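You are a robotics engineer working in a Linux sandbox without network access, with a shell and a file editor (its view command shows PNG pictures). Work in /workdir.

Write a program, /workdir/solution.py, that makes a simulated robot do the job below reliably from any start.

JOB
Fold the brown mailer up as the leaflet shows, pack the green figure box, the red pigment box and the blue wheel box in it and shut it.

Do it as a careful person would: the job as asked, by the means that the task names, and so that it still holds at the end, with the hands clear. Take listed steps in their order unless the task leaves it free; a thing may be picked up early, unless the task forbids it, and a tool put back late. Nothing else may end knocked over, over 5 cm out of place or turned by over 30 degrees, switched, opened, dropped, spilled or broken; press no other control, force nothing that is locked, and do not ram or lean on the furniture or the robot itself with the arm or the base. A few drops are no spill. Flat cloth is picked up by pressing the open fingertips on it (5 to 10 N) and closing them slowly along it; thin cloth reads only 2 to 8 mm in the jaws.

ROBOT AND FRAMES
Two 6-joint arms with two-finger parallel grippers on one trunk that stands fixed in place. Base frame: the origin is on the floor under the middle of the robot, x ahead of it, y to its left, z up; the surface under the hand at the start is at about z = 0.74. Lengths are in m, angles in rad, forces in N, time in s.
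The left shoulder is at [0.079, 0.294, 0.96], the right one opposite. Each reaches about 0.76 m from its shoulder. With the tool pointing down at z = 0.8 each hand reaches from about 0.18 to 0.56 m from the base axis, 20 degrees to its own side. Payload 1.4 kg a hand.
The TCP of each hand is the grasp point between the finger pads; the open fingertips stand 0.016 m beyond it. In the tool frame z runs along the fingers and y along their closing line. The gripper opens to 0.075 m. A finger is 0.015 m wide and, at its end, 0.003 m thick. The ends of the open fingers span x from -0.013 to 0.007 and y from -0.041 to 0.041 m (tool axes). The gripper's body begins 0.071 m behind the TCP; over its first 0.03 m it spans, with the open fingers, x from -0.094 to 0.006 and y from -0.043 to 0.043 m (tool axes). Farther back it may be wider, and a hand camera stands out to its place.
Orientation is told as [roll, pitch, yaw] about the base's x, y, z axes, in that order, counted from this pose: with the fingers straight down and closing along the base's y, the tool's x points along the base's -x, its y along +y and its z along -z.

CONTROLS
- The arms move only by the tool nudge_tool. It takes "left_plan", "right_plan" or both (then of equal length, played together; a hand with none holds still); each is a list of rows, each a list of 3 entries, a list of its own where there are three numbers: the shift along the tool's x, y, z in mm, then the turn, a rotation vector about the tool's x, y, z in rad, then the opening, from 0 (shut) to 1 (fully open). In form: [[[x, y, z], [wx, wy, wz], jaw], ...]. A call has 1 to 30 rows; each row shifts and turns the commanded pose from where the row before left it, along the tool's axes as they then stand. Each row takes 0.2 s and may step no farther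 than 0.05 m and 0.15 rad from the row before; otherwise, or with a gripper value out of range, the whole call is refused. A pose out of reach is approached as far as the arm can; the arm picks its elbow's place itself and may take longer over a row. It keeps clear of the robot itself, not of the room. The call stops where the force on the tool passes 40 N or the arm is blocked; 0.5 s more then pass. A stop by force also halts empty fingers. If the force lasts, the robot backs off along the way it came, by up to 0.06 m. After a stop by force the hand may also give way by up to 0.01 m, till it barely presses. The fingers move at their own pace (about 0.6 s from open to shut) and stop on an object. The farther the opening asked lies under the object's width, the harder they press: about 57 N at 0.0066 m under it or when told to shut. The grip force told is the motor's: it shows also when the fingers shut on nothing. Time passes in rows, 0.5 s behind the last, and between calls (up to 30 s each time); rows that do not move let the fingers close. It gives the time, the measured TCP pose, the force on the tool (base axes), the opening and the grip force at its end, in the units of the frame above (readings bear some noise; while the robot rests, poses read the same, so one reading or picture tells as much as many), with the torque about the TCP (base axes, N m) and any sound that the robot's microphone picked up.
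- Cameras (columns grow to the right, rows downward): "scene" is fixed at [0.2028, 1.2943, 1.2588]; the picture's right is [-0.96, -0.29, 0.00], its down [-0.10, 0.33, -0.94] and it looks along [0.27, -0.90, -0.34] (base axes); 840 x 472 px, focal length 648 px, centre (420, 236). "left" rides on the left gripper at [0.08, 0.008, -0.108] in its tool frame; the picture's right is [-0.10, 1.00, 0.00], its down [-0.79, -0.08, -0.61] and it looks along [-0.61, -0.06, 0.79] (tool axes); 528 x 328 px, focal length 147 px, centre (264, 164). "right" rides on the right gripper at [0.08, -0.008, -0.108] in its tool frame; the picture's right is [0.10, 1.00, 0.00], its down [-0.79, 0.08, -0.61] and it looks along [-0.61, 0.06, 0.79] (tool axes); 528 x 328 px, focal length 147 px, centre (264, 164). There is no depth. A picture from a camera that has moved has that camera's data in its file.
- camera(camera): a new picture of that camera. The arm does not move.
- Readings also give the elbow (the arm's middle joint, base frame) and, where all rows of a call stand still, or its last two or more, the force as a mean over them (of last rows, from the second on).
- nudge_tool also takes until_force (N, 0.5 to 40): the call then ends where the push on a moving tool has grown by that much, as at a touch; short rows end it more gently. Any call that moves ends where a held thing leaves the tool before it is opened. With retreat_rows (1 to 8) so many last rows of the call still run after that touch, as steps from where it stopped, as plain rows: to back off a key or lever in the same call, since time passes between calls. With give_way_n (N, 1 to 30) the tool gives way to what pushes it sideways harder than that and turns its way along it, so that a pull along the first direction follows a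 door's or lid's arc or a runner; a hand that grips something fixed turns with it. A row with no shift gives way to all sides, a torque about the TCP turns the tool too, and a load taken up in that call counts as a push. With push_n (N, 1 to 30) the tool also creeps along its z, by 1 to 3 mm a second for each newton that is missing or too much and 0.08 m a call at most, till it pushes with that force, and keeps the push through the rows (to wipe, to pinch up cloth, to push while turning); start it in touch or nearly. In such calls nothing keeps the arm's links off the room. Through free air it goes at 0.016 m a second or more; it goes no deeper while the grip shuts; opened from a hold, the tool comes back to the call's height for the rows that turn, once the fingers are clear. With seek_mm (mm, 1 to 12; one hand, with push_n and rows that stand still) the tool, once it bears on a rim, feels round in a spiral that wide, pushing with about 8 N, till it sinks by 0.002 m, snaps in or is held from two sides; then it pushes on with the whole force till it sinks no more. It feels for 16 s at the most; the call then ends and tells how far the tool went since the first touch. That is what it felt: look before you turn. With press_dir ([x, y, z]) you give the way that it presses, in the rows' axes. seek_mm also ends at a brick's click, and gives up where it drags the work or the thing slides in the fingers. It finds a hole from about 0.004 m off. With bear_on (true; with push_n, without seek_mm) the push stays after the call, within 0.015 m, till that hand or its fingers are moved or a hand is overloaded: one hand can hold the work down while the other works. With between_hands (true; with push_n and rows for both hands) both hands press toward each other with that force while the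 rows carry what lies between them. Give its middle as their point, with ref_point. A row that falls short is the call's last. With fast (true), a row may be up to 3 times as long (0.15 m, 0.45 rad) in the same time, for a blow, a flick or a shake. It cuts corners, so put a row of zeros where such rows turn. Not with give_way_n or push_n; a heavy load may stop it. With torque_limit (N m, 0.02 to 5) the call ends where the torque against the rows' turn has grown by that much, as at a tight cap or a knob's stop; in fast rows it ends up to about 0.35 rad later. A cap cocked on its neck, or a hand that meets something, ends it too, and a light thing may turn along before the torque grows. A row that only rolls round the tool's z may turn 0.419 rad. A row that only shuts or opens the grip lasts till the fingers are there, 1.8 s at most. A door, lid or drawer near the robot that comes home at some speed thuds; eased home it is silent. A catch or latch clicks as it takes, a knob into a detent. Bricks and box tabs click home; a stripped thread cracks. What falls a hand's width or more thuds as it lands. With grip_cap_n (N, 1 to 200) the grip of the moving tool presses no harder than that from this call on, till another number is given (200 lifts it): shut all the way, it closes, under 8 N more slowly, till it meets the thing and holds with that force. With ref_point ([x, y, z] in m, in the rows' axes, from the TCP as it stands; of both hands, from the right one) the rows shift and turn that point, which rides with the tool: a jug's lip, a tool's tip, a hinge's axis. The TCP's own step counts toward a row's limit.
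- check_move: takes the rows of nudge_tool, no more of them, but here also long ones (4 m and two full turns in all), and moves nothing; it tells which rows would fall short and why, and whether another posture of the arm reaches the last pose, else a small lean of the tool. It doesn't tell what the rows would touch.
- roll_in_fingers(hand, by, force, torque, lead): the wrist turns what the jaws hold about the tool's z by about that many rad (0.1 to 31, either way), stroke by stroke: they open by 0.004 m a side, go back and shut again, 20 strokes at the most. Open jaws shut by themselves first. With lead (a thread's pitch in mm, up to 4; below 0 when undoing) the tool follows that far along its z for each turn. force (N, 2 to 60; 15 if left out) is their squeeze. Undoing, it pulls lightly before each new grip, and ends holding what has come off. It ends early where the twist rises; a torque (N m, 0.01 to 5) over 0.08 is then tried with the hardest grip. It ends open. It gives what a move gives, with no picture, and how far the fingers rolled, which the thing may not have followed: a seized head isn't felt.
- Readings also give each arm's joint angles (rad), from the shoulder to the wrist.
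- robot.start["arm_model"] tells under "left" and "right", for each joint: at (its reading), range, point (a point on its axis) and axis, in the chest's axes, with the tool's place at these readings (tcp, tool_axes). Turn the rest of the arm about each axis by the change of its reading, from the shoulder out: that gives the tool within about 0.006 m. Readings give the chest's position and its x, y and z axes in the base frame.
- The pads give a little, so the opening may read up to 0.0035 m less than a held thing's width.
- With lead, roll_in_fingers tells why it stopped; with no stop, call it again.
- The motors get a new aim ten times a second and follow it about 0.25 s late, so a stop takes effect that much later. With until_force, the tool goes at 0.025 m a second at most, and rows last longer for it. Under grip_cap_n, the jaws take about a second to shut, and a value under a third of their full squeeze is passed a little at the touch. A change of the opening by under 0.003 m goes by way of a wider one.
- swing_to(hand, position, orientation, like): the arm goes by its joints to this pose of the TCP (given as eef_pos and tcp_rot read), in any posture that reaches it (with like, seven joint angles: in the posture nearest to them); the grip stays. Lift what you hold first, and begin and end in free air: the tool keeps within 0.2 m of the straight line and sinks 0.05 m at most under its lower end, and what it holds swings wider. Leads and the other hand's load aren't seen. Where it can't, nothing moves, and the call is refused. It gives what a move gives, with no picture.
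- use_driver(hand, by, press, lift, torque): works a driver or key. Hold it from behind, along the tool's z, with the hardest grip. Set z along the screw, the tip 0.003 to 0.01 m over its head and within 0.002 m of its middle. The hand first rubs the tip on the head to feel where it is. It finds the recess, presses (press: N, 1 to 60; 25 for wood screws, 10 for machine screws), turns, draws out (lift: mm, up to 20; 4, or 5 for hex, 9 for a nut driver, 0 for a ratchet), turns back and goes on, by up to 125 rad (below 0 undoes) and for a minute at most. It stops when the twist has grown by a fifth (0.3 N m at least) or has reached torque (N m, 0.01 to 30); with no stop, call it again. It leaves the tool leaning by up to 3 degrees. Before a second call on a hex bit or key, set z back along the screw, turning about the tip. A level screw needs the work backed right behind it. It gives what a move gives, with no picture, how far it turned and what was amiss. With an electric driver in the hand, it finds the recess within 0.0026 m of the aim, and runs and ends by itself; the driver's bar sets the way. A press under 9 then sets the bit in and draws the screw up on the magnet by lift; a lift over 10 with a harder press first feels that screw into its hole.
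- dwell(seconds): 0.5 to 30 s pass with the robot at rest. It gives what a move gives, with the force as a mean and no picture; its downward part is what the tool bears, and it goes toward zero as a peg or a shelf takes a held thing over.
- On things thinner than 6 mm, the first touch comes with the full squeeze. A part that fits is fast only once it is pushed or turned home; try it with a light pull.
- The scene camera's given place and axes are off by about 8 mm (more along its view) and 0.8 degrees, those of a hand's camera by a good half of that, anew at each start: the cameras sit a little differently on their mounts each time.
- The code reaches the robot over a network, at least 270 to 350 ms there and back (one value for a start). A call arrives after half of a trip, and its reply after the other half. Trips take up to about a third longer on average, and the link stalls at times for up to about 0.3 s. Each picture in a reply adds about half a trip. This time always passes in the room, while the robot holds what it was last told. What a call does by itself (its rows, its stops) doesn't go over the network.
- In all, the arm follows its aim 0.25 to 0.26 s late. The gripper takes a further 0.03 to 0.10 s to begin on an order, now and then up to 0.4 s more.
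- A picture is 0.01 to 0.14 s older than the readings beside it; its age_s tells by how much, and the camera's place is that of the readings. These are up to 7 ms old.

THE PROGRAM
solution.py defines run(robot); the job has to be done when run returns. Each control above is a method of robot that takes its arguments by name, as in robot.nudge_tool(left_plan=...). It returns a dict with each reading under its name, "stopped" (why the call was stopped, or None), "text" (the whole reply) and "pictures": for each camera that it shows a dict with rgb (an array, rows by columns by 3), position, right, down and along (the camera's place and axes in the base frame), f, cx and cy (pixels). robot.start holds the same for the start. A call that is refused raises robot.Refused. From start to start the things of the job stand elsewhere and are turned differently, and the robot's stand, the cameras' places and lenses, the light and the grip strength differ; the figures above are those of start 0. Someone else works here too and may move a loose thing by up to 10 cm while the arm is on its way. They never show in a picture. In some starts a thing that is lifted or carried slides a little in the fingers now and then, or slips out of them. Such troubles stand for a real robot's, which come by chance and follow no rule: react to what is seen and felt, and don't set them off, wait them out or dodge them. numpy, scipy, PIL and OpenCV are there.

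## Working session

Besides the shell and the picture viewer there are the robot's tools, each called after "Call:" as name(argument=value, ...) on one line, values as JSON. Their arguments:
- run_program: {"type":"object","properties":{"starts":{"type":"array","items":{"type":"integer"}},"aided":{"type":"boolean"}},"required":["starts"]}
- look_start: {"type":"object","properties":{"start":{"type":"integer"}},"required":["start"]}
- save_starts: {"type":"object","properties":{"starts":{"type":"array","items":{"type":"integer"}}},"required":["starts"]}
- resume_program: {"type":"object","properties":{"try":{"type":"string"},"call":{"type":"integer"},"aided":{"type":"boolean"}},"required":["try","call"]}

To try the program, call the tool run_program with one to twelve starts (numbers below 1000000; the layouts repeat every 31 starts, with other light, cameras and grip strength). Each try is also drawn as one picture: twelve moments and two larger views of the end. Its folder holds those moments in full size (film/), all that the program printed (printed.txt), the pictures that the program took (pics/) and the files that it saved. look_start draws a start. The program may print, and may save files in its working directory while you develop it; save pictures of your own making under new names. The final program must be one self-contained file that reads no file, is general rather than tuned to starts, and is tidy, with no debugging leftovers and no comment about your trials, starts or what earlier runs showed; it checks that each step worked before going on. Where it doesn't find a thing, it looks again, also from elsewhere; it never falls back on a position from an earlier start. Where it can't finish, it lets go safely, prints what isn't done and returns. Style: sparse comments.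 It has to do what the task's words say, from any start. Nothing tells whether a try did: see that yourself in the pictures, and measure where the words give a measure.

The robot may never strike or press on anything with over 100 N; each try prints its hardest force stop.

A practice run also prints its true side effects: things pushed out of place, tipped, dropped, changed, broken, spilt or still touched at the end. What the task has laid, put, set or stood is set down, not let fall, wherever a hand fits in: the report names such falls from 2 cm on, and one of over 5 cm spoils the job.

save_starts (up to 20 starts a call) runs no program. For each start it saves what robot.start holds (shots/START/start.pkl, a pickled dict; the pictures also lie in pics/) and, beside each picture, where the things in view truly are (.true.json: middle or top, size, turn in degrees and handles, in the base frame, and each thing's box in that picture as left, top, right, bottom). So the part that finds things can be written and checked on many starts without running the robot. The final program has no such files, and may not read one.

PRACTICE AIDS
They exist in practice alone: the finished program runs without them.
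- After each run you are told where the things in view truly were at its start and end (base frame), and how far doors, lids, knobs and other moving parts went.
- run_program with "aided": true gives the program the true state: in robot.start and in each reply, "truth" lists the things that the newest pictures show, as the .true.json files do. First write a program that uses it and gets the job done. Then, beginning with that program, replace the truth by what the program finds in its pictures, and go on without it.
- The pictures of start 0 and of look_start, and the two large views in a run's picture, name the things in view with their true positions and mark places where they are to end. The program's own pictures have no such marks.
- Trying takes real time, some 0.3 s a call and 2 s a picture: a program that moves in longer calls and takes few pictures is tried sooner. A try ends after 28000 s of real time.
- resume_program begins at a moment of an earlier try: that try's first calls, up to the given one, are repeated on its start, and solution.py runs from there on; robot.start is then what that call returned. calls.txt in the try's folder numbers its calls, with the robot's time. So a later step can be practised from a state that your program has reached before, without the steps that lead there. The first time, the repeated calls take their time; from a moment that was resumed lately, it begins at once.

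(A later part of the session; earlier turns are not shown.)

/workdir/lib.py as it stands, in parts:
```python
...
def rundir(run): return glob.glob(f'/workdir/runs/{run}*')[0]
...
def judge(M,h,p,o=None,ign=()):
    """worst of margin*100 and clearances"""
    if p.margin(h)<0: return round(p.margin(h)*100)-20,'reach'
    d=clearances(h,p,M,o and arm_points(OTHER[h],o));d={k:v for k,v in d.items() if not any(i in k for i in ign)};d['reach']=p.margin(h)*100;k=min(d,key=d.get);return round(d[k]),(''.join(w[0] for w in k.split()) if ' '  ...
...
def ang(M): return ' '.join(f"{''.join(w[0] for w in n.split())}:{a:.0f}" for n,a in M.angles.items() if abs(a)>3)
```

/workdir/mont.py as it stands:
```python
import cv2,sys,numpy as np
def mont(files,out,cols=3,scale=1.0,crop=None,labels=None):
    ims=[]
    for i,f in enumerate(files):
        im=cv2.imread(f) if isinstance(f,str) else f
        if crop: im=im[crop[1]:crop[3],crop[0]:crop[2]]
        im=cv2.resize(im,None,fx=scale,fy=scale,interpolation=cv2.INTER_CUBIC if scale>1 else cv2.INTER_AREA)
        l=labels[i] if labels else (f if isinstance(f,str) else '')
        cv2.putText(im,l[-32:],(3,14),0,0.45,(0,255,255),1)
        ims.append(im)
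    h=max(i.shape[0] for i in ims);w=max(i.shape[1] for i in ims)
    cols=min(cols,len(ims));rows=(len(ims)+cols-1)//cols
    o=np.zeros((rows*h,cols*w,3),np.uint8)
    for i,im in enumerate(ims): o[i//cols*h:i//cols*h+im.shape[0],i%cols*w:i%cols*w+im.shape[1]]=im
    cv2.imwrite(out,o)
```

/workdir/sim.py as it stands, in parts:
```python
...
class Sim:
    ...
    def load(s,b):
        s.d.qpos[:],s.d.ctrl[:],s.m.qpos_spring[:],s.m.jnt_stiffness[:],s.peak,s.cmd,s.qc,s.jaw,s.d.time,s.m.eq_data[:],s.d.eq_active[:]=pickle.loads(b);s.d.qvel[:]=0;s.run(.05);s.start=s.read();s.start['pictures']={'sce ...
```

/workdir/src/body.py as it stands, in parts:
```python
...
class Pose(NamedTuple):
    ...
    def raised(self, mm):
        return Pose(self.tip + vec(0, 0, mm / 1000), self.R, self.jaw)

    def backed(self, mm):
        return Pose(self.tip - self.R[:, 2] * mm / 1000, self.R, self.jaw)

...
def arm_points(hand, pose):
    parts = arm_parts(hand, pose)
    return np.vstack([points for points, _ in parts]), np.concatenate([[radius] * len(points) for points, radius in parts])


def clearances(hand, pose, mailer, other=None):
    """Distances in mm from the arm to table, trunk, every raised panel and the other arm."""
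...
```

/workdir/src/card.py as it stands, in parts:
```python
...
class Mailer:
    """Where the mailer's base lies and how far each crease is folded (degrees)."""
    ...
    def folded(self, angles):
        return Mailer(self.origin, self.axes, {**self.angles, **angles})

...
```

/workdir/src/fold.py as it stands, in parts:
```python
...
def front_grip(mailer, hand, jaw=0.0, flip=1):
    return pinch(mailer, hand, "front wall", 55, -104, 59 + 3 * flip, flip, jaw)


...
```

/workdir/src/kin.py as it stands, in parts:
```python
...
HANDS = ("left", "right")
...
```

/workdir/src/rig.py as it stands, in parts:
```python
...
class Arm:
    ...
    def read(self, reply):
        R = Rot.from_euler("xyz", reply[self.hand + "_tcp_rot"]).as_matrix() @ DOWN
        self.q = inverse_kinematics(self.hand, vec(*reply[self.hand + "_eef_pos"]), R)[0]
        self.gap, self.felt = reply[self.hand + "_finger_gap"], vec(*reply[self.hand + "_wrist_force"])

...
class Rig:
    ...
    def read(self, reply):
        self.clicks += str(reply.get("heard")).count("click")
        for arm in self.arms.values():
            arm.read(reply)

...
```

```bash
cd /workdir && cat src/card.py src/body.py src/rig.py
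```

```text
def mirrored(points):
    return points + [(-u, v) for u, v in reversed(points)]


def blank_panels():
    """name: (parent, a point on the crease, direction away from it, outline); flat, in mm, u right, v to the lid."""
    panels = {
        "base": (None, (0, 0), (0, 1), mirrored([(103.2, -61.5), (103.2, 61.5)])),
        "front wall": ("base", (0, -61.5), (0, -1), mirrored([(99.8, -134.3), (99.8, -61.5)])),
        "back wall": ("base", (0, 61.5), (0, 1), mirrored([(99.8, 61.5), (99.8, 134.3)])),
        "lid": ("back wall", (0, 134.3), (0, 1), mirrored([(92.5, 134.3), (92.5, 254.1)])),
        "tuck flap": ("lid", (0, 254.1), (0, 1), mirrored([(87, 254.1), (87, 302), (82, 315), (69, 320.6)])),
    }
    ear = [(0, 3), (52, 3), (57, 7), (57, 54), (31, 67.5), (0, 70)]
    wing = [(0, 2), (15, 5), (32, 15), (50, 34), (64, 53), (64, 89), (0, 113)]
    for side in HANDS:
        s = -SIDE[side]
        for name, parent, crease, outline in (
                ("front ear", "front wall", 99.8, [(a, -61.5 - b) for a, b in reversed(ear)]),
                ("back ear", "back wall", 99.8, [(a, 61.5 + b) for a, b in ear]),
                ("lid wing", "lid", 92.5, [(a, 134.3 + b) for a, b in wing]),
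                ("outer wall", "base", 103.2, [(0, -62), (73, -62), (73, 62), (0, 62)]),
                ("wall top", side + " outer wall", 176.2, [(0, -58), (6.8, -58), (6.8, 58), (0, 58)]),
                ("inner wall", side + " wall top", 183.0, [(0, -58), (70.6, -55), (70.6, 55), (0, 58)])):
            points = [(s * (crease + a), b) for a, b in outline]
            panels[f"{side} {name}"] = (parent, (s * crease, 0), (s, 0), points[::int(s)])
    return panels


def half_planes(outline):
    corners = np.array(outline, float)
    edges = np.roll(corners, -1, 0) - corners
    normals = edges[:, ::-1] * (1, -1) / np.linalg.norm(edges, axis=1)[:, None]
    return normals, (normals * corners).sum(1)


def beyond(panel, flat):
    """How far flat points (mm) lie outside a panel's outline."""
    normals, limits = BOUNDS[panel]
    return (flat @ normals.T - limits).max(-1)


TABLE = 0.74
PANELS = blank_panels()
BOUNDS = [half_planes(panel[3]) for panel in PANELS.values()]
CREASE_POINT = np.array([(*panel[1], 0) for panel in PANELS.values()]) / 1000
CREASE_AXIS = np.array([(dv, -du, 0) for _, _, (du, dv), _ in PANELS.values()], float)


class Mailer:
    """Where the mailer's base lies and how far each crease is folded (degrees)."""

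    def __init__(self, origin, axes, angles=()):
        self.origin, self.axes, self.angles = origin, axes, dict(angles)

    @classmethod
    def at(cls, x, y, yaw, angles=()):
        return cls(vec(x, y, TABLE), rot("z", yaw), angles)

    @property
    def place(self):
        return vec(*self.origin[:2], np.degrees(np.arctan2(self.axes[1, 0], self.axes[0, 0])))

    def folded(self, angles):
        return Mailer(self.origin, self.axes, {**self.angles, **angles})

    def tilted(self, axis, degrees, about):
        axes = self.axes @ rot(axis, degrees)
        return Mailer(self.point(*about) - axes @ vec(*about) / 1000, axes, self.angles)

    def point(self, u, v, z):
        return self.origin + self.axes @ vec(u, v, z) / 1000

    def frames(self):
        """Offsets and rotations that carry the flat blank's points onto the middle of each panel's card."""
        found = {"base": (self.point(0, 0, 1.5), self.axes)}
        for name, (parent, (u, v), (du, dv), _) in list(PANELS.items())[1:]:
            p, R = found[name] = found[parent]
            angle = self.angles.get(name, 0.0)
            if angle:
                turned = R @ (rot("x", dv * angle) if dv else rot("y", -du * angle))
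                found[name] = p + (R - turned) @ vec(u, v, 0) / 1000, turned
        return tuple(np.array(part) for part in zip(*found.values()))

    def frame(self, panel):
        return tuple(part[list(PANELS).index(panel)] for part in self.frames())

    def on(self, panel, u, v, above=0.0):
        p, R = self.frame(panel)
        return p + R @ vec(u, v, above) / 1000


TIP, PALM_EDGE = vec(0, 0, 0.016), vec(0.006, 0, -0.082)
NONE = np.zeros(3)
TRUNK_FRONT = 0.145


class Pose(NamedTuple):
    """Fingertip position, tool axes, opening, and the force and moment that the hand is to exert."""
    tip: np.ndarray
    R: np.ndarray
    jaw: float = 0.0
    force: np.ndarray = NONE
    moment: np.ndarray = NONE

    @classmethod
    def of(cls, hand, q, jaw):
        p, R, _, _ = forward_kinematics(hand, q)
        return cls(p + R @ TIP, R, jaw)

    def joints(self, hand):
        return inverse_kinematics(hand, self.tip - self.R @ TIP, self.R)[0]

    def margin(self, hand):
        return inverse_kinematics(hand, self.tip - self.R @ TIP, self.R)[1]

    def but(self, **changes):
        return self._replace(**changes)

    def raised(self, mm):
        return Pose(self.tip + vec(0, 0, mm / 1000), self.R, self.jaw)

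    def backed(self, mm):
        return Pose(self.tip - self.R[:, 2] * mm / 1000, self.R, self.jaw)

    def pressing(self, push, at=NONE):
        """Bears down with the point at (tool axes, from the tip)."""
        return self.but(force=vec(0, 0, -push), moment=np.cross(self.R @ at, (0, 0, -push)))

    def by_finger(self, side):
        """Puts the tip of the finger that lies toward this side where the point between the tips was."""
        return self.but(tip=self.tip - self.R[:, 1] * np.sign(self.R[:, 1] @ side) * 0.0375 * self.jaw)

    def toward(self, other, share):
        blend = Pose(*(a + (b - a) * share for a, b in zip(self, other)))
        return blend.but(R=self.R @ turn(turn_between(self.R, other.R) * share))


def loft(*sections):
    """Points on the skin of a body given in mm by sections (z, x from, x to, y from, y to) in tool axes."""
    rings = []
    for a, b in zip(sections, sections[1:]):
        for z, x0, x1, y0, y1 in np.linspace(a, b, abs(b[0] - a[0]) // 10 + 2):
            xs, ys = (np.linspace(lo, hi, int((hi - lo) / 16) + 2) for lo, hi in ((x0, x1), (y0, y1)))
            rings += [(x, y, z) for x in xs for y in ys if x in (x0, x1) or y in (y0, y1)]
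    return np.array(rings) / 1000


FINGER = [loft((0, -5, 6, 0, 2), (-25, -27, 6, 0, 7.5), (-54, -56, 6, 0, 19)),
          loft((-54, -56, 6, 0, 19), (-66, -92, 6, 0, 23), (-75, -92, 6, 0, 23))]
PALM = loft((-75, -94, 6, -43, 43), (-100, -94, 6, -43, 43))
CAMERA = [loft((-125, -15, 80, -10, 10), (-135, -15, 80, -10, 10)), loft((-118, 72, 102, -19, 19), (-148, 72, 102, -19, 19))]


def arm_parts(hand, pose):
    """The arm as convex parts: points and the radius round them. The camera's two parts come last."""
    _, _, joints, axes = forward_kinematics(hand, pose.joints(hand))
    fingers = [(part + (0, 0.0375 * pose.jaw, 0)) * (1, s, 1) for part in FINGER for s in (1, -1)]
    links = [(joints[4], joints[4] + pose.R[:, 2] * 0.06, 0.031), (joints[3], joints[4], 0.036),
             (joints[4], joints[4] + SIDE[hand] * axes[4] * 0.065, 0.036), (joints[2], joints[3], 0.042)]
    return ([(np.linspace(a, b, 7), radius) for a, b, radius in links]
            + [(pose.tip + part @ pose.R.T, 0.0) for part in fingers + [PALM] + CAMERA])


def arm_points(hand, pose):
    parts = arm_parts(hand, pose)
    return np.vstack([points for points, _ in parts]), np.concatenate([[radius] * len(points) for points, radius in parts])


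def clearances(hand, pose, mailer, other=None):
    """Distances in mm from the arm to table, trunk, every raised panel and the other arm."""
    points, radii = arm_points(hand, pose)
    found = {"table": (points[:, 2] - radii).min() - TABLE,
             "trunk": (np.maximum(points[:, 0] - TRUNK_FRONT, points[:, 2] - 0.92) - radii).min() + 0.01}
    for i, (name, p, R) in enumerate(zip(PANELS, *mailer.frames())):
        if abs(R[2, 2]) < 0.997 or p[2] > TABLE + 0.015:
            local = (points - p) @ R
            found[name] = (np.hypot(np.maximum(beyond(i, local[:, :2] * 1000), 0) / 1000, local[:, 2]) - radii).min()
    if other is not None:
        found["other arm"] = (cdist(points[::2], other[0][::2]) - radii[::2, None] - other[1][::2]).min() - 0.02
    return {name: distance * 1000 for name, distance in found.items()}


STIFFNESS = vec(80, 80, 80, 13, 13, 13)
PLAY = vec(0.003, 0.012, 0.007, 0.006, 0.006, 0.0045)
FLEX = vec(0, 0.0007, 0.0018, 0.006, 0, 0)
OTHER = {"left": "right", "right": "left"}
REST = {hand: Pose(vec(0.36, 0.04 + 0.26 * SIDE[hand], 0.98), rot("z", -35 * SIDE[hand]) @ DOWN) for hand in HANDS}


class Trouble(Exception):
    """A step did not go as planned."""


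def weight_torques(hand, q):
    p, R, joints, axes = forward_kinematics(hand, q)
    masses = [(1.3, (joints[1] + joints[2]) / 2, 2), (1.0, (joints[2] + joints[3]) / 2, 3),
              (0.45, joints[4] + SIDE[hand] * axes[4] * 0.05, 4), (0.4, joints[4], 5),
              (0.6, joints[4] + R[:, 2] * 0.075, 6), (0.08, p + R @ vec(0.06, 0, -0.11), 6)]
    return sum(-9.8 * mass * np.cross(axes, at - joints)[:, 2] * (np.arange(6) < count) for mass, at, count in masses)


class Arm:
    """One arm's aim, its last command and the offsets of its joints."""

    def __init__(self, hand):
        self.hand, self.offsets, self.play, self.torques = hand, np.zeros(6), np.zeros(6), np.zeros(6)
        self.q = self.gap = self.felt = self.aim = self.command = self.anchored = None

    def read(self, reply):
        R = Rot.from_euler("xyz", reply[self.hand + "_tcp_rot"]).as_matrix() @ DOWN
        self.q = inverse_kinematics(self.hand, vec(*reply[self.hand + "_eef_pos"]), R)[0]
        self.gap, self.felt = reply[self.hand + "_finger_gap"], vec(*reply[self.hand + "_wrist_force"])

    def skew(self, q):
        """True joint angles less the readings."""
        return self.offsets + FLEX * (weight_torques(self.hand, q) - self.torques)

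    @property
    def pose(self):
        return Pose.of(self.hand, self.q + self.skew(self.q), min(self.gap / 0.075, 1.0))

    def recalibrate(self, offsets):
        self.aim = Pose.of(self.hand, self.aim.joints(self.hand) + offsets - self.offsets, self.aim.jaw)
        self.offsets = offsets

    def relax(self):
        self.torques, self.play = np.zeros(6), np.zeros(6)
        self.aim = self.pose.but(jaw=self.aim.jaw) if self.aim else self.pose
        self.command, self.anchored = forward_kinematics(self.hand, self.q)[:2], False

    def row_to(self, pose):
        """The row that takes the soft joints to this pose and lets them exert its load."""
        q = pose.joints(self.hand)
        _, _, joints, axes = forward_kinematics(self.hand, q)
        self.torques = np.cross(axes, pose.tip - joints) @ pose.force + axes @ pose.moment
        self.play = np.clip(self.play + 2 * (q - self.aim.joints(self.hand)), -PLAY, PLAY)
        (p, R), self.aim = self.command, pose
        self.command = forward_kinematics(self.hand, q - self.skew(q) + self.play + self.torques / STIFFNESS)[:2]
        return [((self.command[0] - p) @ R * 1000).tolist(), turn_between(R, self.command[1]).tolist(), float(np.clip(pose.jaw, 0, 1))]


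def rows_between(a, b, step):
    load = np.linalg.norm(b.force - a.force) / 60 + np.linalg.norm(b.moment - a.moment) / 13
    return int(max(np.linalg.norm(b.tip - a.tip) * 1000 / step, (np.linalg.norm(turn_between(a.R, b.R)) + 2 * load) / 0.115)) + 1


class Rig:
    """Both arms, moved in true coordinates."""

    def __init__(self, robot):
        self.robot, self.arms, self.clicks = robot, {hand: Arm(hand) for hand in HANDS}, 0
        self.read(robot.start)
        for arm in self.arms.values():
            arm.relax()

    def read(self, reply):
        self.clicks += str(reply.get("heard")).count("click")
        for arm in self.arms.values():
            arm.read(reply)

    def anchor(self, hand):
        """Gives the present command as an absolute one, since rows are only relative. Needs free air."""
        p, R = self.arms[hand].command
        self.read(self.robot.swing_to(hand=hand, position=p.tolist(), orientation=Rot.from_matrix(R @ DOWN).as_euler("xyz").tolist()))
        self.arms[hand].anchored = True

    def move(self, goals, step=30, **options):
        """Takes each named hand through its poses, in step with the other, by at most step mm a row."""
        goals = {hand: poses if isinstance(poses, list) else [poses] for hand, poses in goals.items()}
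        paths = {hand: [self.arms[hand].aim] for hand in goals}
        for i in range(max(map(len, goals.values()))):
            legs = {hand: (paths[hand][-1], poses[min(i, len(poses) - 1)]) for hand, poses in goals.items()}
            count = max(rows_between(a, b, step) for a, b in legs.values())
            for hand, (a, b) in legs.items():
                paths[hand] += [a.toward(b, (k + 1) / count) for k in range(count)]
        for hand, path in paths.items():
            if min(pose.margin(hand) for pose in path[1:]) < min(0.03, path[0].margin(hand) - 0.01):
                raise Trouble(f"a pose is out of the {hand} arm's reach")
        for i in range(1, max(map(len, paths.values())), 30):
            plans = {hand + "_plan": [self.arms[hand].row_to(pose) for pose in path[i:i + 30]] for hand, path in paths.items()}
            reply = self.robot.nudge_tool(**plans, **options)
            self.read(reply)
            if reply["stopped"] or "out of reach" in reply["text"]:
                aims = {hand: arm.aim for hand, arm in self.arms.items()}
                for arm in self.arms.values():
                    arm.relax()
                # Card that gives way between the jaws stops a call too; the callers check their holds themselves.
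                loose = re.search(r"row (\d+).*left the tool", str(reply["stopped"]))
                if not loose:
                    raise Trouble(reply["stopped"] or "an arm fell short")
                return self.move({**aims, **{hand: path[i + int(loose[1]):] or path[-1:] for hand, path in paths.items()}}, step)

    def travel(self, hand, goal, mailer):
        """Goes to the goal by the roomiest of a few ways round the mailer and the other arm."""
        start, other = self.arms[hand].aim.raised(0), arm_points(OTHER[hand], self.arms[OTHER[hand]].aim)

        def room(pose):
            found = clearances(hand, pose, mailer, other)
            return min(found["table"] - 18, *found.values()) if pose.margin(hand) > 0.04 else -1000

        def by_joints(stops):
            path = []
            for a, b in zip(stops, stops[1:]):
                qa, qb = a.joints(hand), b.joints(hand)
                shares = np.linspace(0, 1, int(max(rows_between(a, b, 24), np.abs(qb - qa).max() / 0.1) * 1.1) + 2)[1:]
                path += [Pose.of(hand, qa + (qb - qa) * k, a.jaw + (b.jaw - a.jaw) * k) for k in shares]
            return path

        needed, best = min(20, room(start) - 2, room(goal) - 2), (-np.inf, [goal])
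        for stops in ([], [start.backed(40), goal.backed(40)], [start.raised(50), goal.raised(50)],
                      [start.raised(110), goal.raised(110)], [start.backed(90), goal.backed(90)],
                      [start.backed(70), REST[hand], goal.backed(70)], [start.raised(90), REST[hand], goal.raised(90)]):
            if best[0] < needed and all(pose.margin(hand) > 0.04 for pose in stops + [goal]):
                path = by_joints([start] + stops + [goal])
                best = max(best, (min(map(room, path)), path), key=lambda way: way[0])
        self.move({hand: best[1]}, step=42)
        if not self.arms[hand].anchored:
            self.anchor(hand)
```

```bash
cd /workdir && cat src/track.py src/prep.py
```

```text
ARM_SPREAD = np.repeat([0.012, 0.03, 0.004, 0.007], 3)
CAMERA_SLOTS = {"left": slice(0, 12), "right": slice(12, 24), "scene": slice(24, 30)}
MAILER_SLOTS, CREASE_SLOTS = slice(30, 36), slice(36, 36 + len(PANELS))
VIEW_SLACK = np.repeat([0.001, 0.003], 3)


def moved_by(crease):
    return [crease] + [name for child, panel in PANELS.items() if panel[0] == crease for name in moved_by(child)]


MOVED = np.array([[name in moved_by(crease) and crease != "base" for crease in PANELS] for name in PANELS])


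class Cell(Rig):
    """The arms, the cameras' errors and the mailer, estimated together from the card's edges in the pictures."""

    def __init__(self, robot):
        super().__init__(robot)
        self.mailer, self.errors, self.support = None, np.zeros(30), 0.0
        self.covariance = np.diag(np.r_[ARM_SPREAD, ARM_SPREAD, [0.01] * 3, [0.015] * 3, [1] * 6] ** 2)

    def picture(self, name):
        view = View(name, self.robot.camera(camera=name)["pictures"][name])
        if name in HANDS:
            arm = self.arms[name]
            view.mount(arm.q, arm.skew(arm.q) - arm.offsets)
        view.correct(self.errors[CAMERA_SLOTS[name]])
        for hand, arm in self.arms.items():
            view.hide_arm(hand, arm.pose)
        view.balance()
        return view

    def expect(self, mailer, mm=5, degrees=3, tilt=0.01):
        """Takes this as the mailer's state, give or take so much."""
        self.mailer = mailer
        self.covariance[MAILER_SLOTS], self.covariance[:, MAILER_SLOTS] = 0, 0
        spread = np.r_[vec(mm, mm, tilt * 2) / 1000, np.radians([tilt, tilt, degrees])]
        self.covariance[MAILER_SLOTS, MAILER_SLOTS] = np.diag(spread ** 2)

    def fit(self, views, reaches, give=0.01, learn=False):
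        """Refines the mailer's pose and its creases (by about give degrees), and with learn the cameras' errors too."""
        start = self.mailer
        spread = np.r_[[np.radians(give)] * len(PANELS), np.tile(VIEW_SLACK, len(views))]
        prior = block_diag(np.linalg.inv(self.covariance), np.diag(spread ** -2))
        slack = [slice(CREASE_SLOTS.stop + 6 * i, CREASE_SLOTS.stop + 6 * i + 6) for i in range(len(views))]
        x, frames = np.zeros(len(prior)), start.frames()
        for view in views:
            view.correct(self.errors[CAMERA_SLOTS[view.name]])
        for reach in reaches:
            matches = [match_edges(view, frames, reach) for view in views]
            for _ in range(3):
                normal, slope, good = prior.copy(), prior @ x, []
                pivots = carry(frames, np.arange(len(PANELS)), CREASE_POINT)
                hinges = np.einsum("nij,nj->ni", frames[1], CREASE_AXIS)
                for view, own, (panels, flat, pixels, out, weight) in zip(views, slack, matches):
                    points = carry(frames, panels, flat)
                    miss, pull = ((view.project(points) - pixels) * out).sum(1), view.gradient(points, out)
                    J = np.zeros((len(points), len(x)))
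                    J[:, own] = -np.hstack([pull, np.cross(points - view.p, pull)])
                    J[:, CAMERA_SLOTS[view.name]] = J[:, own] @ view.sensitivity
                    J[:, MAILER_SLOTS] = np.hstack([pull, np.cross(points - self.mailer.origin, pull)])
                    J[:, CREASE_SLOTS] = (np.cross(points, pull) @ hinges.T + pull @ np.cross(pivots, hinges).T) * MOVED[panels]
                    good += list((weight > 0) & (np.abs(miss) < 1.5))
                    weight = weight / (1 + (4 * miss / reach) ** 2) * (3 / reach) ** 2
                    normal += J.T @ (J * weight[:, None])
                    slope += J.T @ (weight * miss)
                x = x - np.linalg.solve(normal, slope)
                angles = {name: start.angles.get(name, 0) + np.degrees(d) for name, d in zip(PANELS, x[CREASE_SLOTS])}
                self.mailer = Mailer(start.origin + x[30:33], turn(x[33:36]) @ start.axes, angles)
                frames = self.mailer.frames()
                for view, own in zip(views, slack):
                    view.correct((self.errors + x[:30])[CAMERA_SLOTS[view.name]], x[own])
        self.support = sum(good) / (len(good) + 10)
        if learn and self.support > 0.6:
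            self.errors, self.covariance = self.errors + x[:30], np.linalg.inv(normal)[:36, :36]
            for hand, arm in self.arms.items():
                arm.recalibrate(self.errors[CAMERA_SLOTS[hand]][:6])
        elif learn:
            self.mailer = start
        return self.support

    def scan(self, views, crease, low, high):
        options = [self.mailer.folded({crease: angle}) for angle in np.arange(low, high + 1, 3)]
        self.mailer = max(options, key=lambda mailer: agreement(views, mailer))

    def observe(self, cameras, creases=(), mm=5, degrees=3, tilt=0.01, options=()):
        """Measures the mailer anew, from the best of the options; creases gives the ranges of those that may have moved far."""
        views, fits = [self.picture(name) for name in cameras], []
        for option in options or [self.mailer]:
            self.expect(option, mm, degrees, tilt)
            self.fit(views, (20, 12, 8, 5) if mm > 8 else (8, 5), give=3)
            fits.append(self.mailer)
        self.mailer = max(fits, key=lambda mailer: agreement(views, mailer))
        for crease in creases:
            self.scan(views, crease, *creases[crease])
        self.fit(views, (5, 3, 3), give=5)
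        return self.mailer


WORK_PLACE = vec(0.378, 0.03, -127)
WORK_EDGE, PARKING_LINE = -0.262, -0.325


def within_reach(hand, pose, least=0):
    """The pose, leaning away from the shoulder as far as the reach demands."""
    axis = unit(np.cross(pose.tip - vec(0.06, 0.3 * SIDE[hand], 0), (0, 0, 1)))
    for lean in range(least, 57, 2):
        leant = pose.but(R=turn(axis * np.radians(lean)) @ pose.R)
        if leant.margin(hand) > 0.12:
            break
    return leant


def leaning(hand, point, heading=0.0, least=0):
    return within_reach(hand, Pose(point, rot("z", heading) @ DOWN), least)


def rest(cell, hands=HANDS):
    for hand in hands:
        cell.travel(hand, REST[hand], cell.mailer)


def locate_blank(cell, cameras=("scene", "left", "right")):
    views = [cell.picture(name) for name in cameras]
    cell.expect(find_blank(views), 20, 5)
    if cell.fit(views, (30, 20, 12, 8, 5, 3, 3), learn=True) < 0.6:
        raise Trouble("the flat mailer was not found")


def calibrate(cell, count, seed):
    """Learns the arms' errors by looking at the flat blank from many postures."""
    random = np.random.default_rng(seed)
    for hand in HANDS:
        side, other, seen = SIDE[hand], arm_points(OTHER[hand], REST[OTHER[hand]]), 0
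        while seen < count:
            x, y, z, lean, tilt, heading = random.uniform((0.3, 0.0, 0.8, -35, -10, -75), (0.55, 0.18, 0.92, 55, 45, 50))
            pose = Pose(vec(x, 0.6 * cell.mailer.origin[1] + side * y, z),
                        rot("x", -side * lean) @ rot("y", -tilt) @ rot("z", side * heading) @ DOWN, 0.5)
            if pose.margin(hand) > 0.2 and min(clearances(hand, pose, cell.mailer, other).values()) > 45:
                cell.travel(hand, pose, cell.mailer)
                if cell.fit([cell.picture(hand)], (20, 12, 8, 5, 3, 3), learn=True) < 0.6:
                    locate_blank(cell)
                seen += 1
        rest(cell, [hand])


def survey(cell):
    for hand in HANDS:
        cell.anchor(hand)
    cell.move(REST)
    locate_blank(cell)
    calibrate(cell, 6, 1)


def locate_boxes(cell, names):
    places = {}
    for x, y in ((0.5, -0.16), (0.34, -0.16), (0.6, -0.05), (0.6, -0.28), (0.45, 0.05), (0.3, -0.3)):
        cell.travel("right", leaning("right", vec(x, y, 0.93), least=24).but(jaw=1.0), cell.mailer)
        for camera in ("right", "scene"):
            view = cell.picture(camera)
            found = {name: find_box(view, name) for name in names if name not in places}
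            places.update({name: place for name, place in found.items() if place is not None})
            if len(places) == len(names):
                return places
    raise Trouble("not found: " + ", ".join(name for name in names if name not in places))


def box_grip(place, tilt, jaw=1.0, floor=TABLE):
    return Pose(vec(*place[:2], floor + 0.005), rot("z", place[2]) @ rot("y", -tilt) @ DOWN, jaw)


def choose_grip(cell, place, tilts):
    """The heading and tilt at which the right hand can take a box across its width, or None."""
    options = []
    for heading in (place[2], place[2] + 180):
        for tilt in tilts:
            pose = box_grip(vec(*place[:2], heading), tilt)
            margin = min(pose.raised(mm).margin("right") for mm in (0, 70))
            if margin > 0.07 and clearances("right", pose, cell.mailer)["trunk"] > 20:
                overhang = max(0, -0.4 - arm_points("right", pose)[0][:, 1].min())
                options.append((abs(tilt) + 2000 * overhang - 40 * min(margin, 0.3), heading, tilt))
    return min(options)[1:] if options else None


def pull_box(cell, place):
    """Draws a box nearer with a fingertip pressed on it."""
    way = vec(0.4, -0.22, 0) - vec(*place[:2], 0)
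    way *= min(1, 0.14 / np.linalg.norm(way))
    heading = np.degrees(np.arctan2(place[1] + 0.3, place[0] - 0.06)) - 90
    start, end = (leaning("right", vec(*place[:2], TABLE + 0.019) + shift, heading) for shift in (0, way))
    press = vec(0, 0, -5)
    cell.travel("right", start.raised(35), cell.mailer)
    cell.move({"right": [start, start.but(force=press), end.but(force=press + 3 * unit(way)), end, end.raised(50)]}, step=10)


def pick_box(cell, name, place, tilts):
    """Lifts a box with one of these tilts of the hand, and returns the tilt."""
    width = BOXES[name][1]
    for _ in range(8):
        grip = choose_grip(cell, place, tilts)
        if grip is None:
            pull_box(cell, place)
            place = locate_boxes(cell, [name])[name]
            continue
        heading, tilt = grip
        cell.travel("right", box_grip(vec(*place[:2], heading), tilt).raised(65), cell.mailer)
        near = find_box(cell.picture("right"), name)
        if near is None:
            place = locate_boxes(cell, [name])[name]
            continue
        near[2] = heading + (near[2] - heading + 90) % 180 - 90
        pose = box_grip(near, tilt)
        if np.linalg.norm((near - place)[:2]) > 0.02 or abs(near[2] - heading) > 15 or pose.margin("right") < 0.04:
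            place = near
            continue
        shut = pose.but(jaw=(width - 9) / 75)
        cell.move({"right": [pose.raised(25), pose, pose, shut, shut, shut, shut.raised(50)]}, step=12)
        if holds_box(cell, name):
            return tilt
        cell.move({"right": [shut, pose, pose, pose.raised(60)]}, step=12)
        place = locate_boxes(cell, [name])[name]
    raise Trouble(f"the {name} could not be picked up")


def holds_box(cell, name):
    return -5 < cell.arms["right"].gap * 1000 - BOXES[name][1] < 4


def parking_place(name, places, nearest):
    """A free place for a box beside the work area."""
    def gap(place):
        own = np.float32(footprint(place, vec(*BOXES[name]) + (0, 30)) * 1000)
        rims = [np.linspace(a, b, 8) for other in places if other != name
                for corners in [footprint(places[other], vec(*BOXES[other]) + (0, 30)) * 1000] for a in corners for b in corners]
        return min(-cv2.pointPolygonTest(own, tuple(point), True) for point in np.vstack(rims))

    options = [vec(x, PARKING_LINE, 0) for x in np.arange(nearest + BOXES[name][0] / 2000, 0.67, 0.01)]
    return max(options, key=lambda place: min(gap(place), 10) - 10 * place[0])


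def clear_boxes(cell):
    """Moves the boxes out of the area that the folding needs."""
    for _ in range(7):
        places = locate_boxes(cell, BOXES)
        outlines = {name: footprint(places[name], BOXES[name]) for name in BOXES}
        waiting = [name for name in BOXES if outlines[name][:, 1].max() > WORK_EDGE]
        if not waiting:
            return
        name = min(waiting, key=lambda name: np.linalg.norm(places[name][:2] - (0.35, -0.35)))
        nearest = np.clip(min(outline[:, 0].min() for outline in outlines.values()), 0.26, 0.31)
        goal = parking_place(name, places, nearest)
        tilts = [tilt for tilt in range(-20, 41, 10) if min(box_grip(goal, tilt).raised(mm).margin("right") for mm in (0, 60)) > 0.07]
        tilt = pick_box(cell, name, places[name], tilts)
        down, free = box_grip(goal, tilt, cell.arms["right"].aim.jaw), box_grip(goal, tilt)
        cell.travel("right", down.raised(50), cell.mailer)
        cell.move({"right": [down, down, free, free, free.raised(60)] if holds_box(cell, name) else free.raised(60)}, step=12)


def drag_paths(cell, goal):
    """For two fingertips pressed on the blank: their poses while it slides to the goal, or None."""
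    stages = [Mailer.at(*place) for place in np.linspace(cell.mailer.place, goal, 5)]
    swing = np.linspace(-0.5, 0.5, 5) * (goal[2] - cell.mailer.place[2])
    spots = [(u, v) for u in (-70, 0, 70) for v in range(-100, 281, 48)] + [(u, v) for u in (-220, -140, 140, 220) for v in (-30, 30)]
    options = {hand: [] for hand in HANDS}
    for hand in HANDS:
        for spot in spots:
            points = np.array([stage.point(*spot, 4) for stage in stages])
            if points[:, 0].min() > 0.335 and np.linalg.norm(points[:, :2] - (0.06, 0.3 * SIDE[hand]), axis=1).max() < 0.585:
                options[hand].append(points)
    middle = np.array([stage.point(0, 60, 4) for stage in stages])
    pairs = [(np.linalg.norm((a + b) / 2 - middle, axis=1).max() - 2 * min((a - b)[:, 1].min(), 0.22), i, j)
             for i, a in enumerate(options["left"]) for j, b in enumerate(options["right"]) if (a - b)[:, 1].min() > 0.13]
    for _, *chosen in sorted(pairs)[:5]:
        paths = {hand: [leaning(hand, point, heading, 15) for point, heading in zip(options[hand][i], swing)]
                 for hand, i in zip(HANDS, chosen)}
        if all(clearances("left", a, cell.mailer, arm_points("right", b))["other arm"] > 15 for a, b in zip(*paths.values())):
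            return paths
    return None


def drag(cell, paths, push=7):
    press = vec(0, 0, -push)
    for hand in HANDS:
        cell.travel(hand, paths[hand][0].raised(30), cell.mailer)
    cell.move({hand: [path[0], path[0].but(force=press)]
               + [b.but(force=press + 0.6 * push * unit(b.tip - a.tip + 1e-9)) for a, b in zip(path, path[1:])]
               for hand, path in paths.items()}, step=10)
    for _ in range(3):
        lags = {hand: (paths[hand][-1].tip - arm.pose.tip) * (1, 1, 0) for hand, arm in cell.arms.items()}
        if max(map(np.linalg.norm, lags.values())) > 0.004:
            cell.move({hand: arm.aim.but(tip=arm.aim.tip + np.clip(lags[hand], -0.012, 0.012)) for hand, arm in cell.arms.items()}, step=5)
    cell.move({hand: [arm.pose.but(force=press, jaw=0.0), path[-1].raised(10), path[-1].raised(70)]
               for (hand, path), arm in zip(paths.items(), cell.arms.values())}, step=15)


def place_blank(cell):
    """Slides and turns the flat blank to the work place; wide turns are made further left, away from the boxes."""
    for _ in range(12):
        rest(cell)
        locate_blank(cell)
        place = cell.mailer.place
        way = WORK_PLACE - place
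        way[2] = (way[2] + 200) % 360 - 200
        if np.linalg.norm(way[:2]) < 0.012 and abs(way[2]) < 3.5:
            return
        if abs(way[2]) > 50:
            way[2] = np.sign(way[2]) * 45
            way[:2] = vec(0.44, 0.09) - Mailer.at(*place[:2], place[2] + way[2]).point(0, 70, 0)[:2]
        paths = next(filter(None, (drag_paths(cell, place + way * share) for share in (1, 0.7, 0.45, 0.25))), None)
        if paths is None:
            raise Trouble("the mailer is out of reach")
        drag(cell, paths)
    raise Trouble("the mailer would not slide into place")
```

```bash
cd /workdir && cat src/dev.py x lg lib.py
```

```text
import pickle, sys, time, traceback, base64
def fm(a,n=0): return ','.join(f'{x:.{n}f}' for x in a)
def short(n): return ''.join(w[0] for w in n.split())
class Spy:
    def __init__(s,robot):
        s.robot=robot;s.start=robot.start;s.Refused=robot.Refused;s.n=RESUME[0] if RESUME else 0;s.T={};s.at=dict.fromkeys(PANELS,-9);s.out=open('log.txt','w');s.marks={};s.views=[];s.calls=[];s.note(s.start);s.dry='hq' in robot.__dict__;s.cell=None;s.last={};s.quiet=0
    def note(s,r):
        s.seen=[]
        for t in r.get('truth') or []: n=t['name'].replace('brown mailer ','');s.T[n]=t;s.at[n]=s.n;s.seen.append(n)
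        s.t=r.get('t',getattr(s,'t',0))
    def say(s,*a): print(*a,file=s.out,flush=True)
    def truth(s):
        if s.dry: b=s.robot.d.body('brown mailer');R=b.xmat.reshape(3,3).copy();return Mailer(b.xpos-R[:,2]*.0014,R,{n:t['now'] for n,t in s.T.items() if 'now' in t})
        m=s.T.get('brown mailer');return m and Mailer.at(*m['centre'][:2],m['yaw'],{n:t['now'] for n,t in s.T.items() if 'now' in t})
    def changes(s):
        m=s.T.get('brown mailer');o=[]
        if not m: return ''
        now={short(n):vec(t['now']) for n,t in s.T.items() if 'now' in t};now['M']=vec(*vec(*m['centre'][:2])*1000,m['yaw'],m['tilt'])
            if np.abs(v-s.last.get(k,0)).max()>1.9: s.last[k]=v;o.append(k+':'+fm(v))
        return ' '.join(o)
    def __getattr__(s,k):
        def call(**kw):
            r=getattr(s.robot,k)(**kw);s.n+=1;s.note(r)
            if k!='camera':
                s.calls.append((s.n,{k:v for k,v in r.items() if k!='pictures'},{h:tuple(a.aim) for h,a in s.cell.arms.items()}))
                for l in r['text'].split('\n'):
                    if not l.startswith(('t:','left_','right_','chest','left joints','right joints','stops so far')) and 'as was asked' not in l: s.say(' TXT',l[:200])
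            return r
        return call
def say(*a): spy.say(*a)
def mark(name):
    c=spy.cell;M=c.mailer
    st=dict(cell={k:v for k,v in c.__dict__.items() if k not in('robot','arms','mailer')},M=M and (M.origin,M.axes,M.angles),arms={h:{**a.__dict__,'aim':tuple(a.aim)} for h,a in c.arms.items()},T=spy.T)
    spy.marks[name]=(spy.n,pickle.dumps(st));say('==',name,spy.n,f't{spy.t}')
    if spy.dry: pickle.dump((spy.robot.state(),spy.marks[name]),open(name+'.mark','wb'))
def where():
    f=sys._getframe(2)
    while f.f_code.co_name in('travel','rest','move'): f=f.f_back
    return f.f_code.co_name[:12]
_move=Rig.move
def move(c,goals,*a,**k):
    tr=sys._getframe(1).f_code.co_name=='travel'
    if SPLIT and not tr and where() in SPLIT and any(isinstance(g,list) for g in goals.values()):
        G={h:g if isinstance(g,list) else [g] for h,g in goals.items()}
        for i in range(max(map(len,G.values()))): move(c,{h:g[min(i,len(g)-1)] for h,g in G.items()},*a,**k)
        return
    try: _move(c,goals,*a,**k)
    finally:
        ch=spy.changes();M=c.mailer
        if M and (ch or not tr and not spy.quiet):
            say(where(),*[f"{h[0].upper()}{fm((a.pose.tip-M.origin)@M.axes*1000)} e{fm((a.pose.tip-a.aim.tip)@M.axes*1000)} F{fm(a.felt@M.axes)}"+(f" g{a.gap*1000:.2g}" if a.gap>.0003 else '') for h,a in c.arms.items() if h in goals],ch)
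Rig.move=move
_picture=Cell.picture
def picture(c,name):
    if spy.dry: spy.camera(camera=name);return None
    v=_picture(c,name);M=c.mailer
    spy.views.append(dict(n=spy.n,fn=where(),T=dict(spy.T),seen=spy.seen,errors=c.errors,cov=c.covariance.copy(),M=M and (M.origin,M.axes,M.angles),v={**{k:x for k,x in v.__dict__.items() if k not in('log','hidden')}},arms={h:tuple(a.pose) for h,a in c.arms.items()}));return v
Cell.picture=picture
def dry_patches():
    G=globals()
    def fit(c,*a,**k): c.mailer=spy.truth();c.support=1;return 1
    Cell.fit=fit;Cell.scan=lambda *a,**k:None;G['find_blank']=lambda v:spy.truth();G['find_box']=lambda v,n,floor=0:vec(*spy.T[n]['centre'][:2],spy.T[n]['yaw'])
def check(c):
    T=spy.truth()
    if T and not spy.dry: say(' est-true',fm((c.mailer.place-T.place)*[1e3,1e3,1],1),*[f'{short(n)}{c.mailer.angles.get(n,0)-a:+.0f}' for n,a in T.angles.items() if abs(c.mailer.angles.get(n,0)-a)>3 and spy.at[n]>spy.n-3],f's{c.support:.2f}')
_observe=Cell.observe;CHEAT=1
def observe(c,cams,*a,**k):
    _observe(c,cams,*a,**k);check(c)
    if not spy.dry: spy.views[-1]['obs']=(len(cams),a,{n:[m.__dict__ for m in x] if n=='options' else x for n,x in k.items()},where())
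    if CHEAT and spy.truth(): c.mailer=c.mailer.folded({n:x for n,x in spy.truth().angles.items() if abs(x-c.mailer.angles.get(n,0))>8 and spy.at[n]>spy.n-len(cams)})
    return c.mailer
Cell.observe=observe
job=globals().get('run')
def run(robot):
    global spy
    spy=Spy(robot);c=spy.cell=Cell(spy)
    if spy.dry: dry_patches()
    st=getattr(robot,'botstate',None) if spy.dry else RESUME and base64.b64decode(RESUME[1])
    if st:
        st=pickle.loads(st);c.mailer=st['M'] and Mailer(*st['M']);spy.T={**st['T'],**spy.T};c.__dict__.update(st['cell'])
        for h,a in st['arms'].items(): c.arms[h].__dict__.update({**a,'aim':Pose(*a['aim'])})
    elif spy.dry: c.mailer=spy.truth()
    say('start',spy.changes())
    try: main(c)
    except (Trouble,robot.Refused) as e: say('TROUBLE',str(e)[:150],[f.name+':'+str(f.lineno) for f in traceback.extract_tb(e.__traceback__)][1:-2])
    except Exception: say(traceback.format_exc()[-900:])
    mark('end');pickle.dump(spy.marks,open('marks.pkl','wb'))
    if not spy.dry: pickle.dump(spy.views,open('views.pkl','wb'));pickle.dump(spy.calls,open('calls.pkl','wb'))
#!/usr/bin/env python
"""./x 'body of main(c)' [-r RUN:mark] [-s fn,fn] [-d dry args...]"""
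import sys,os,glob,pickle,base64
a=sys.argv[1:];dry=a[a.index('-d')+1:] if '-d' in a else None;a=a[:a.index('-d')] if dry is not None else a;R=None
if '-r' in a:
    run,m=a[a.index('-r')+1].split(':');d=glob.glob(f'runs/{run}*')[0];n,st=pickle.load(open(d+'/marks.pkl','rb'))[m];R=(n,base64.b64encode(st));print('resume',d[5:],n)
S=[s[:12] for s in a[a.index('-s')+1].split(',')] if '-s' in a else []
src=''.join(open(f'src/{f}.py').read() for f in open('parts').read().split()+['dev'])
open('solution.py','w').write(src+f'RESUME={R}\nSPLIT={S}\ndef main(c):\n    '+a[0].replace('\n','\n    ')+'\n')
if dry is not None: os.execvp('python',['python','dry.py']+dry)
#!/bin/sh
# ./lg [tail lines] [run]: logs of the newest run call
n=${2:-$(ls runs | tail -1 | cut -c1-3)}; for d in runs/${n}*; do echo "# $d"; tail -n ${1:-60} $d/log.txt; done
import sys;sys.path.insert(0,"/workdir")
for f in open('/workdir/parts').read().split(): exec(compile(open(f'/workdir/src/{f}.py').read(),f'/workdir/src/{f}.py','exec'))
import pickle,glob,time,top
from mont import mont
np.set_printoptions(suppress=True,linewidth=190,precision=1)
def draw(v,M,reach=3,sc=1):
    im=v.rgb[...,::-1].copy();im[v.hidden>0]=im[v.hidden>0]//2+np.uint8([60,0,0]);im=cv2.resize(im,None,fx=sc,fy=sc);F=M.frames()
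    pa,fl,px,out,w=match_edges(v,F,reach)
    for q,k in zip(v.project(carry(F,pa,fl)),w): cv2.circle(im,tuple(np.int32(((q+.5)*sc-.5)*8)),8,(0,255,0) if k else (0,0,255),-1,16,3)
    return im
class Shot:
    def __init__(s,n): s.start=top.start(n)
    def camera(s,camera): return s.start
def truecam(c,v,M):
    c.expect(M,.01,.01);c.fit([v],(30,20,12,8,5,3,3));return c.support
def rundir(run): return glob.glob(f'/workdir/runs/{run}*')[0]
def records(run): return pickle.load(open(rundir(run)+'/views.pkl','rb'))
def revive(r):
    v=View.__new__(View);v.__dict__.update(r['v']);v.log=np.log(cv2.GaussianBlur(v.rgb.astype(np.float32),(0,0),.6)+6);v.hidden=np.zeros(v.rgb.shape[:2],np.uint8)
    for h,p in r['arms'].items(): v.hide_arm(h,Pose(*p))
    v.balance();m=r['T']['brown mailer'];v.T=Mailer.at(*m['centre'][:2],m['yaw'],{n:t['now'] for n,t in r['T'].items() if 'now' in t});v.M=r['M'] and Mailer(*r['M']);v.r=r;return v
def judge(M,h,p,o=None,ign=()):
    """worst of margin*100 and clearances"""
    if p.margin(h)<0: return round(p.margin(h)*100)-20,'reach'
    d=clearances(h,p,M,o and arm_points(OTHER[h],o));d={k:v for k,v in d.items() if not any(i in k for i in ign)};d['reach']=p.margin(h)*100;k=min(d,key=d.get);return round(d[k]),(''.join(w[0] for w in k.split()) if ' ' in k else k)
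def observations(run):
    """(cell, views, args, kwargs, truth) for each observe call of a run; cell.picture replays"""
    R=records(run)
    for i,r in enumerate(R):
        if 'obs' in r:
            n,a,k,_=r['obs'];vs=[revive(x) for x in R[i-n+1:i+1]];c=Cell.__new__(Cell);c.errors,c.covariance,c.mailer=r['errors'],r['cov'].copy(),vs[0].M;c.picture={v.name:v for v in vs}.get
            k={**k,**({'options':[Mailer(**m) for m in k['options']]} if 'options' in k else {})};yield c,vs,a,k,vs[-1].T
def tilt(M): return np.degrees(np.arccos(min(1,M.axes[2,2])))
def ang(M): return ' '.join(f"{''.join(w[0] for w in n.split())}:{a:.0f}" for n,a in M.angles.items() if abs(a)>3)
```

```bash
cd /workdir && cat > /tmp/a.py <<'E'
exec(open('/workdir/lib.py').read())
st=pickle.loads(pickle.load(open(rundir('055')+'/marks.pkl','rb'))['f'][1]);M=Mailer(*st['M']);print(M.place*[1e3,1e3,1],ang(M))
for h in HANDS:
  for fw in (50,56,62):
    m=M.folded({'front wall':fw});g=front_grip(m,h,.6)
    for nm,p in (('b0',g),('b35',g.backed(35)),('b50',g.backed(50)),('b70',g.backed(70)),('b30r50',g.backed(30).raised(50))):
        P,r=arm_points(h,p);i=np.argmin(P[:,0]-r)
        print(h,fw,nm,judge(m,h,p,ign=('front wall',)),'minx',round((P[i,0]-r[i])*1000),P[i]*1000,round(clearances(h,p,m)['front wall']))
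E
python /tmp/a.py
```

```text
[450.  25. -93.] fw:56 bw:68 l:-32 lbe:-8 rbe:-7 rlw:13
left 50 b0 (16, 'table') minx 110 [ 151.6  221.6 1204.1] 22
left 50 b35 (27, 'reach') minx 72 [ 114.1  254.1 1219. ] 23
left 50 b50 (23, 'reach') minx 53 [  95.1  270.3 1222.7] 25
left 50 b70 (20, 'reach') minx 25 [  67.   294.1 1223.8] 36
left 50 b30r50 (33, 'lfe') minx 24 [  65.9  295.  1223.7] 33
left 56 b0 (21, 'table') minx 102 [ 143.8  234.3 1209.4] 22
left 56 b35 (27, 'lfe') minx 64 [ 106.   265.  1221.3] 22
left 56 b50 (28, 'lfe') minx 46 [  87.8  279.2 1223.6] 25
left 56 b70 (32, 'reach') minx 20 [  62.1  298.5 1223.4] 36
left 56 b30r50 (36, 'lfe') minx 25 [  66.8  294.8 1223.8] 35
left 62 b0 (25, 'table') minx 101 [ 142.5  240.6 1211.1] 22
left 62 b35 (27, 'lfe') minx 65 [ 107.   267.8 1221.4] 22
left 62 b50 (28, 'lfe') minx 49 [  90.6  279.5 1223.5] 25
left 62 b70 (38, 'lfe') minx 26 [  68.1  294.7 1223.8] 36
left 62 b30r50 (38, 'lfe') minx 33 [  74.7  289.9 1224. ] 38
right 50 b0 (16, 'table') minx 103 [ 145.1 -189.  1195.2] 22
right 50 b35 (27, 'trunk') minx 77 [ 118.6 -219.2 1211.6] 23
right 50 b50 (27, 'trunk') minx 64 [ 106.4 -234.2 1217. ] 25
right 50 b70 (23, 'trunk') minx 48 [  89.6 -256.4 1222. ] 36
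right 50 b30r50 (33, 'rfe') minx 48 [  90.4 -258.4 1222.1] 33
right 56 b0 (21, 'table') minx 102 [ 143.9 -201.2 1200.2] 22
right 56 b35 (27, 'rfe') minx 75 [ 116.6 -231.6 1214.9] 22
right 56 b50 (28, 'rfe') minx 62 [ 104.1 -246.  1219.3] 25
right 56 b70 (38, 'rfe') minx 45 [  86.8 -266.5 1223. ] 36
right 56 b30r50 (36, 'rfe') minx 49 [  90.8 -262.9 1222.5] 35
right 62 b0 (25, 'table') minx 104 [ 145.8 -208.8 1202.1] 22
right 62 b35 (27, 'rfe') minx 77 [ 118.7 -237.4 1215.7] 22
right 62 b50 (28, 'rfe') minx 64 [ 106.4 -250.5 1219.6] 25
right 62 b70 (38, 'rfe') minx 47 [  89.5 -268.4 1223. ] 36
right 62 b30r50 (38, 'rfe') minx 53 [  95.4 -262.2 1222.1] 38
```

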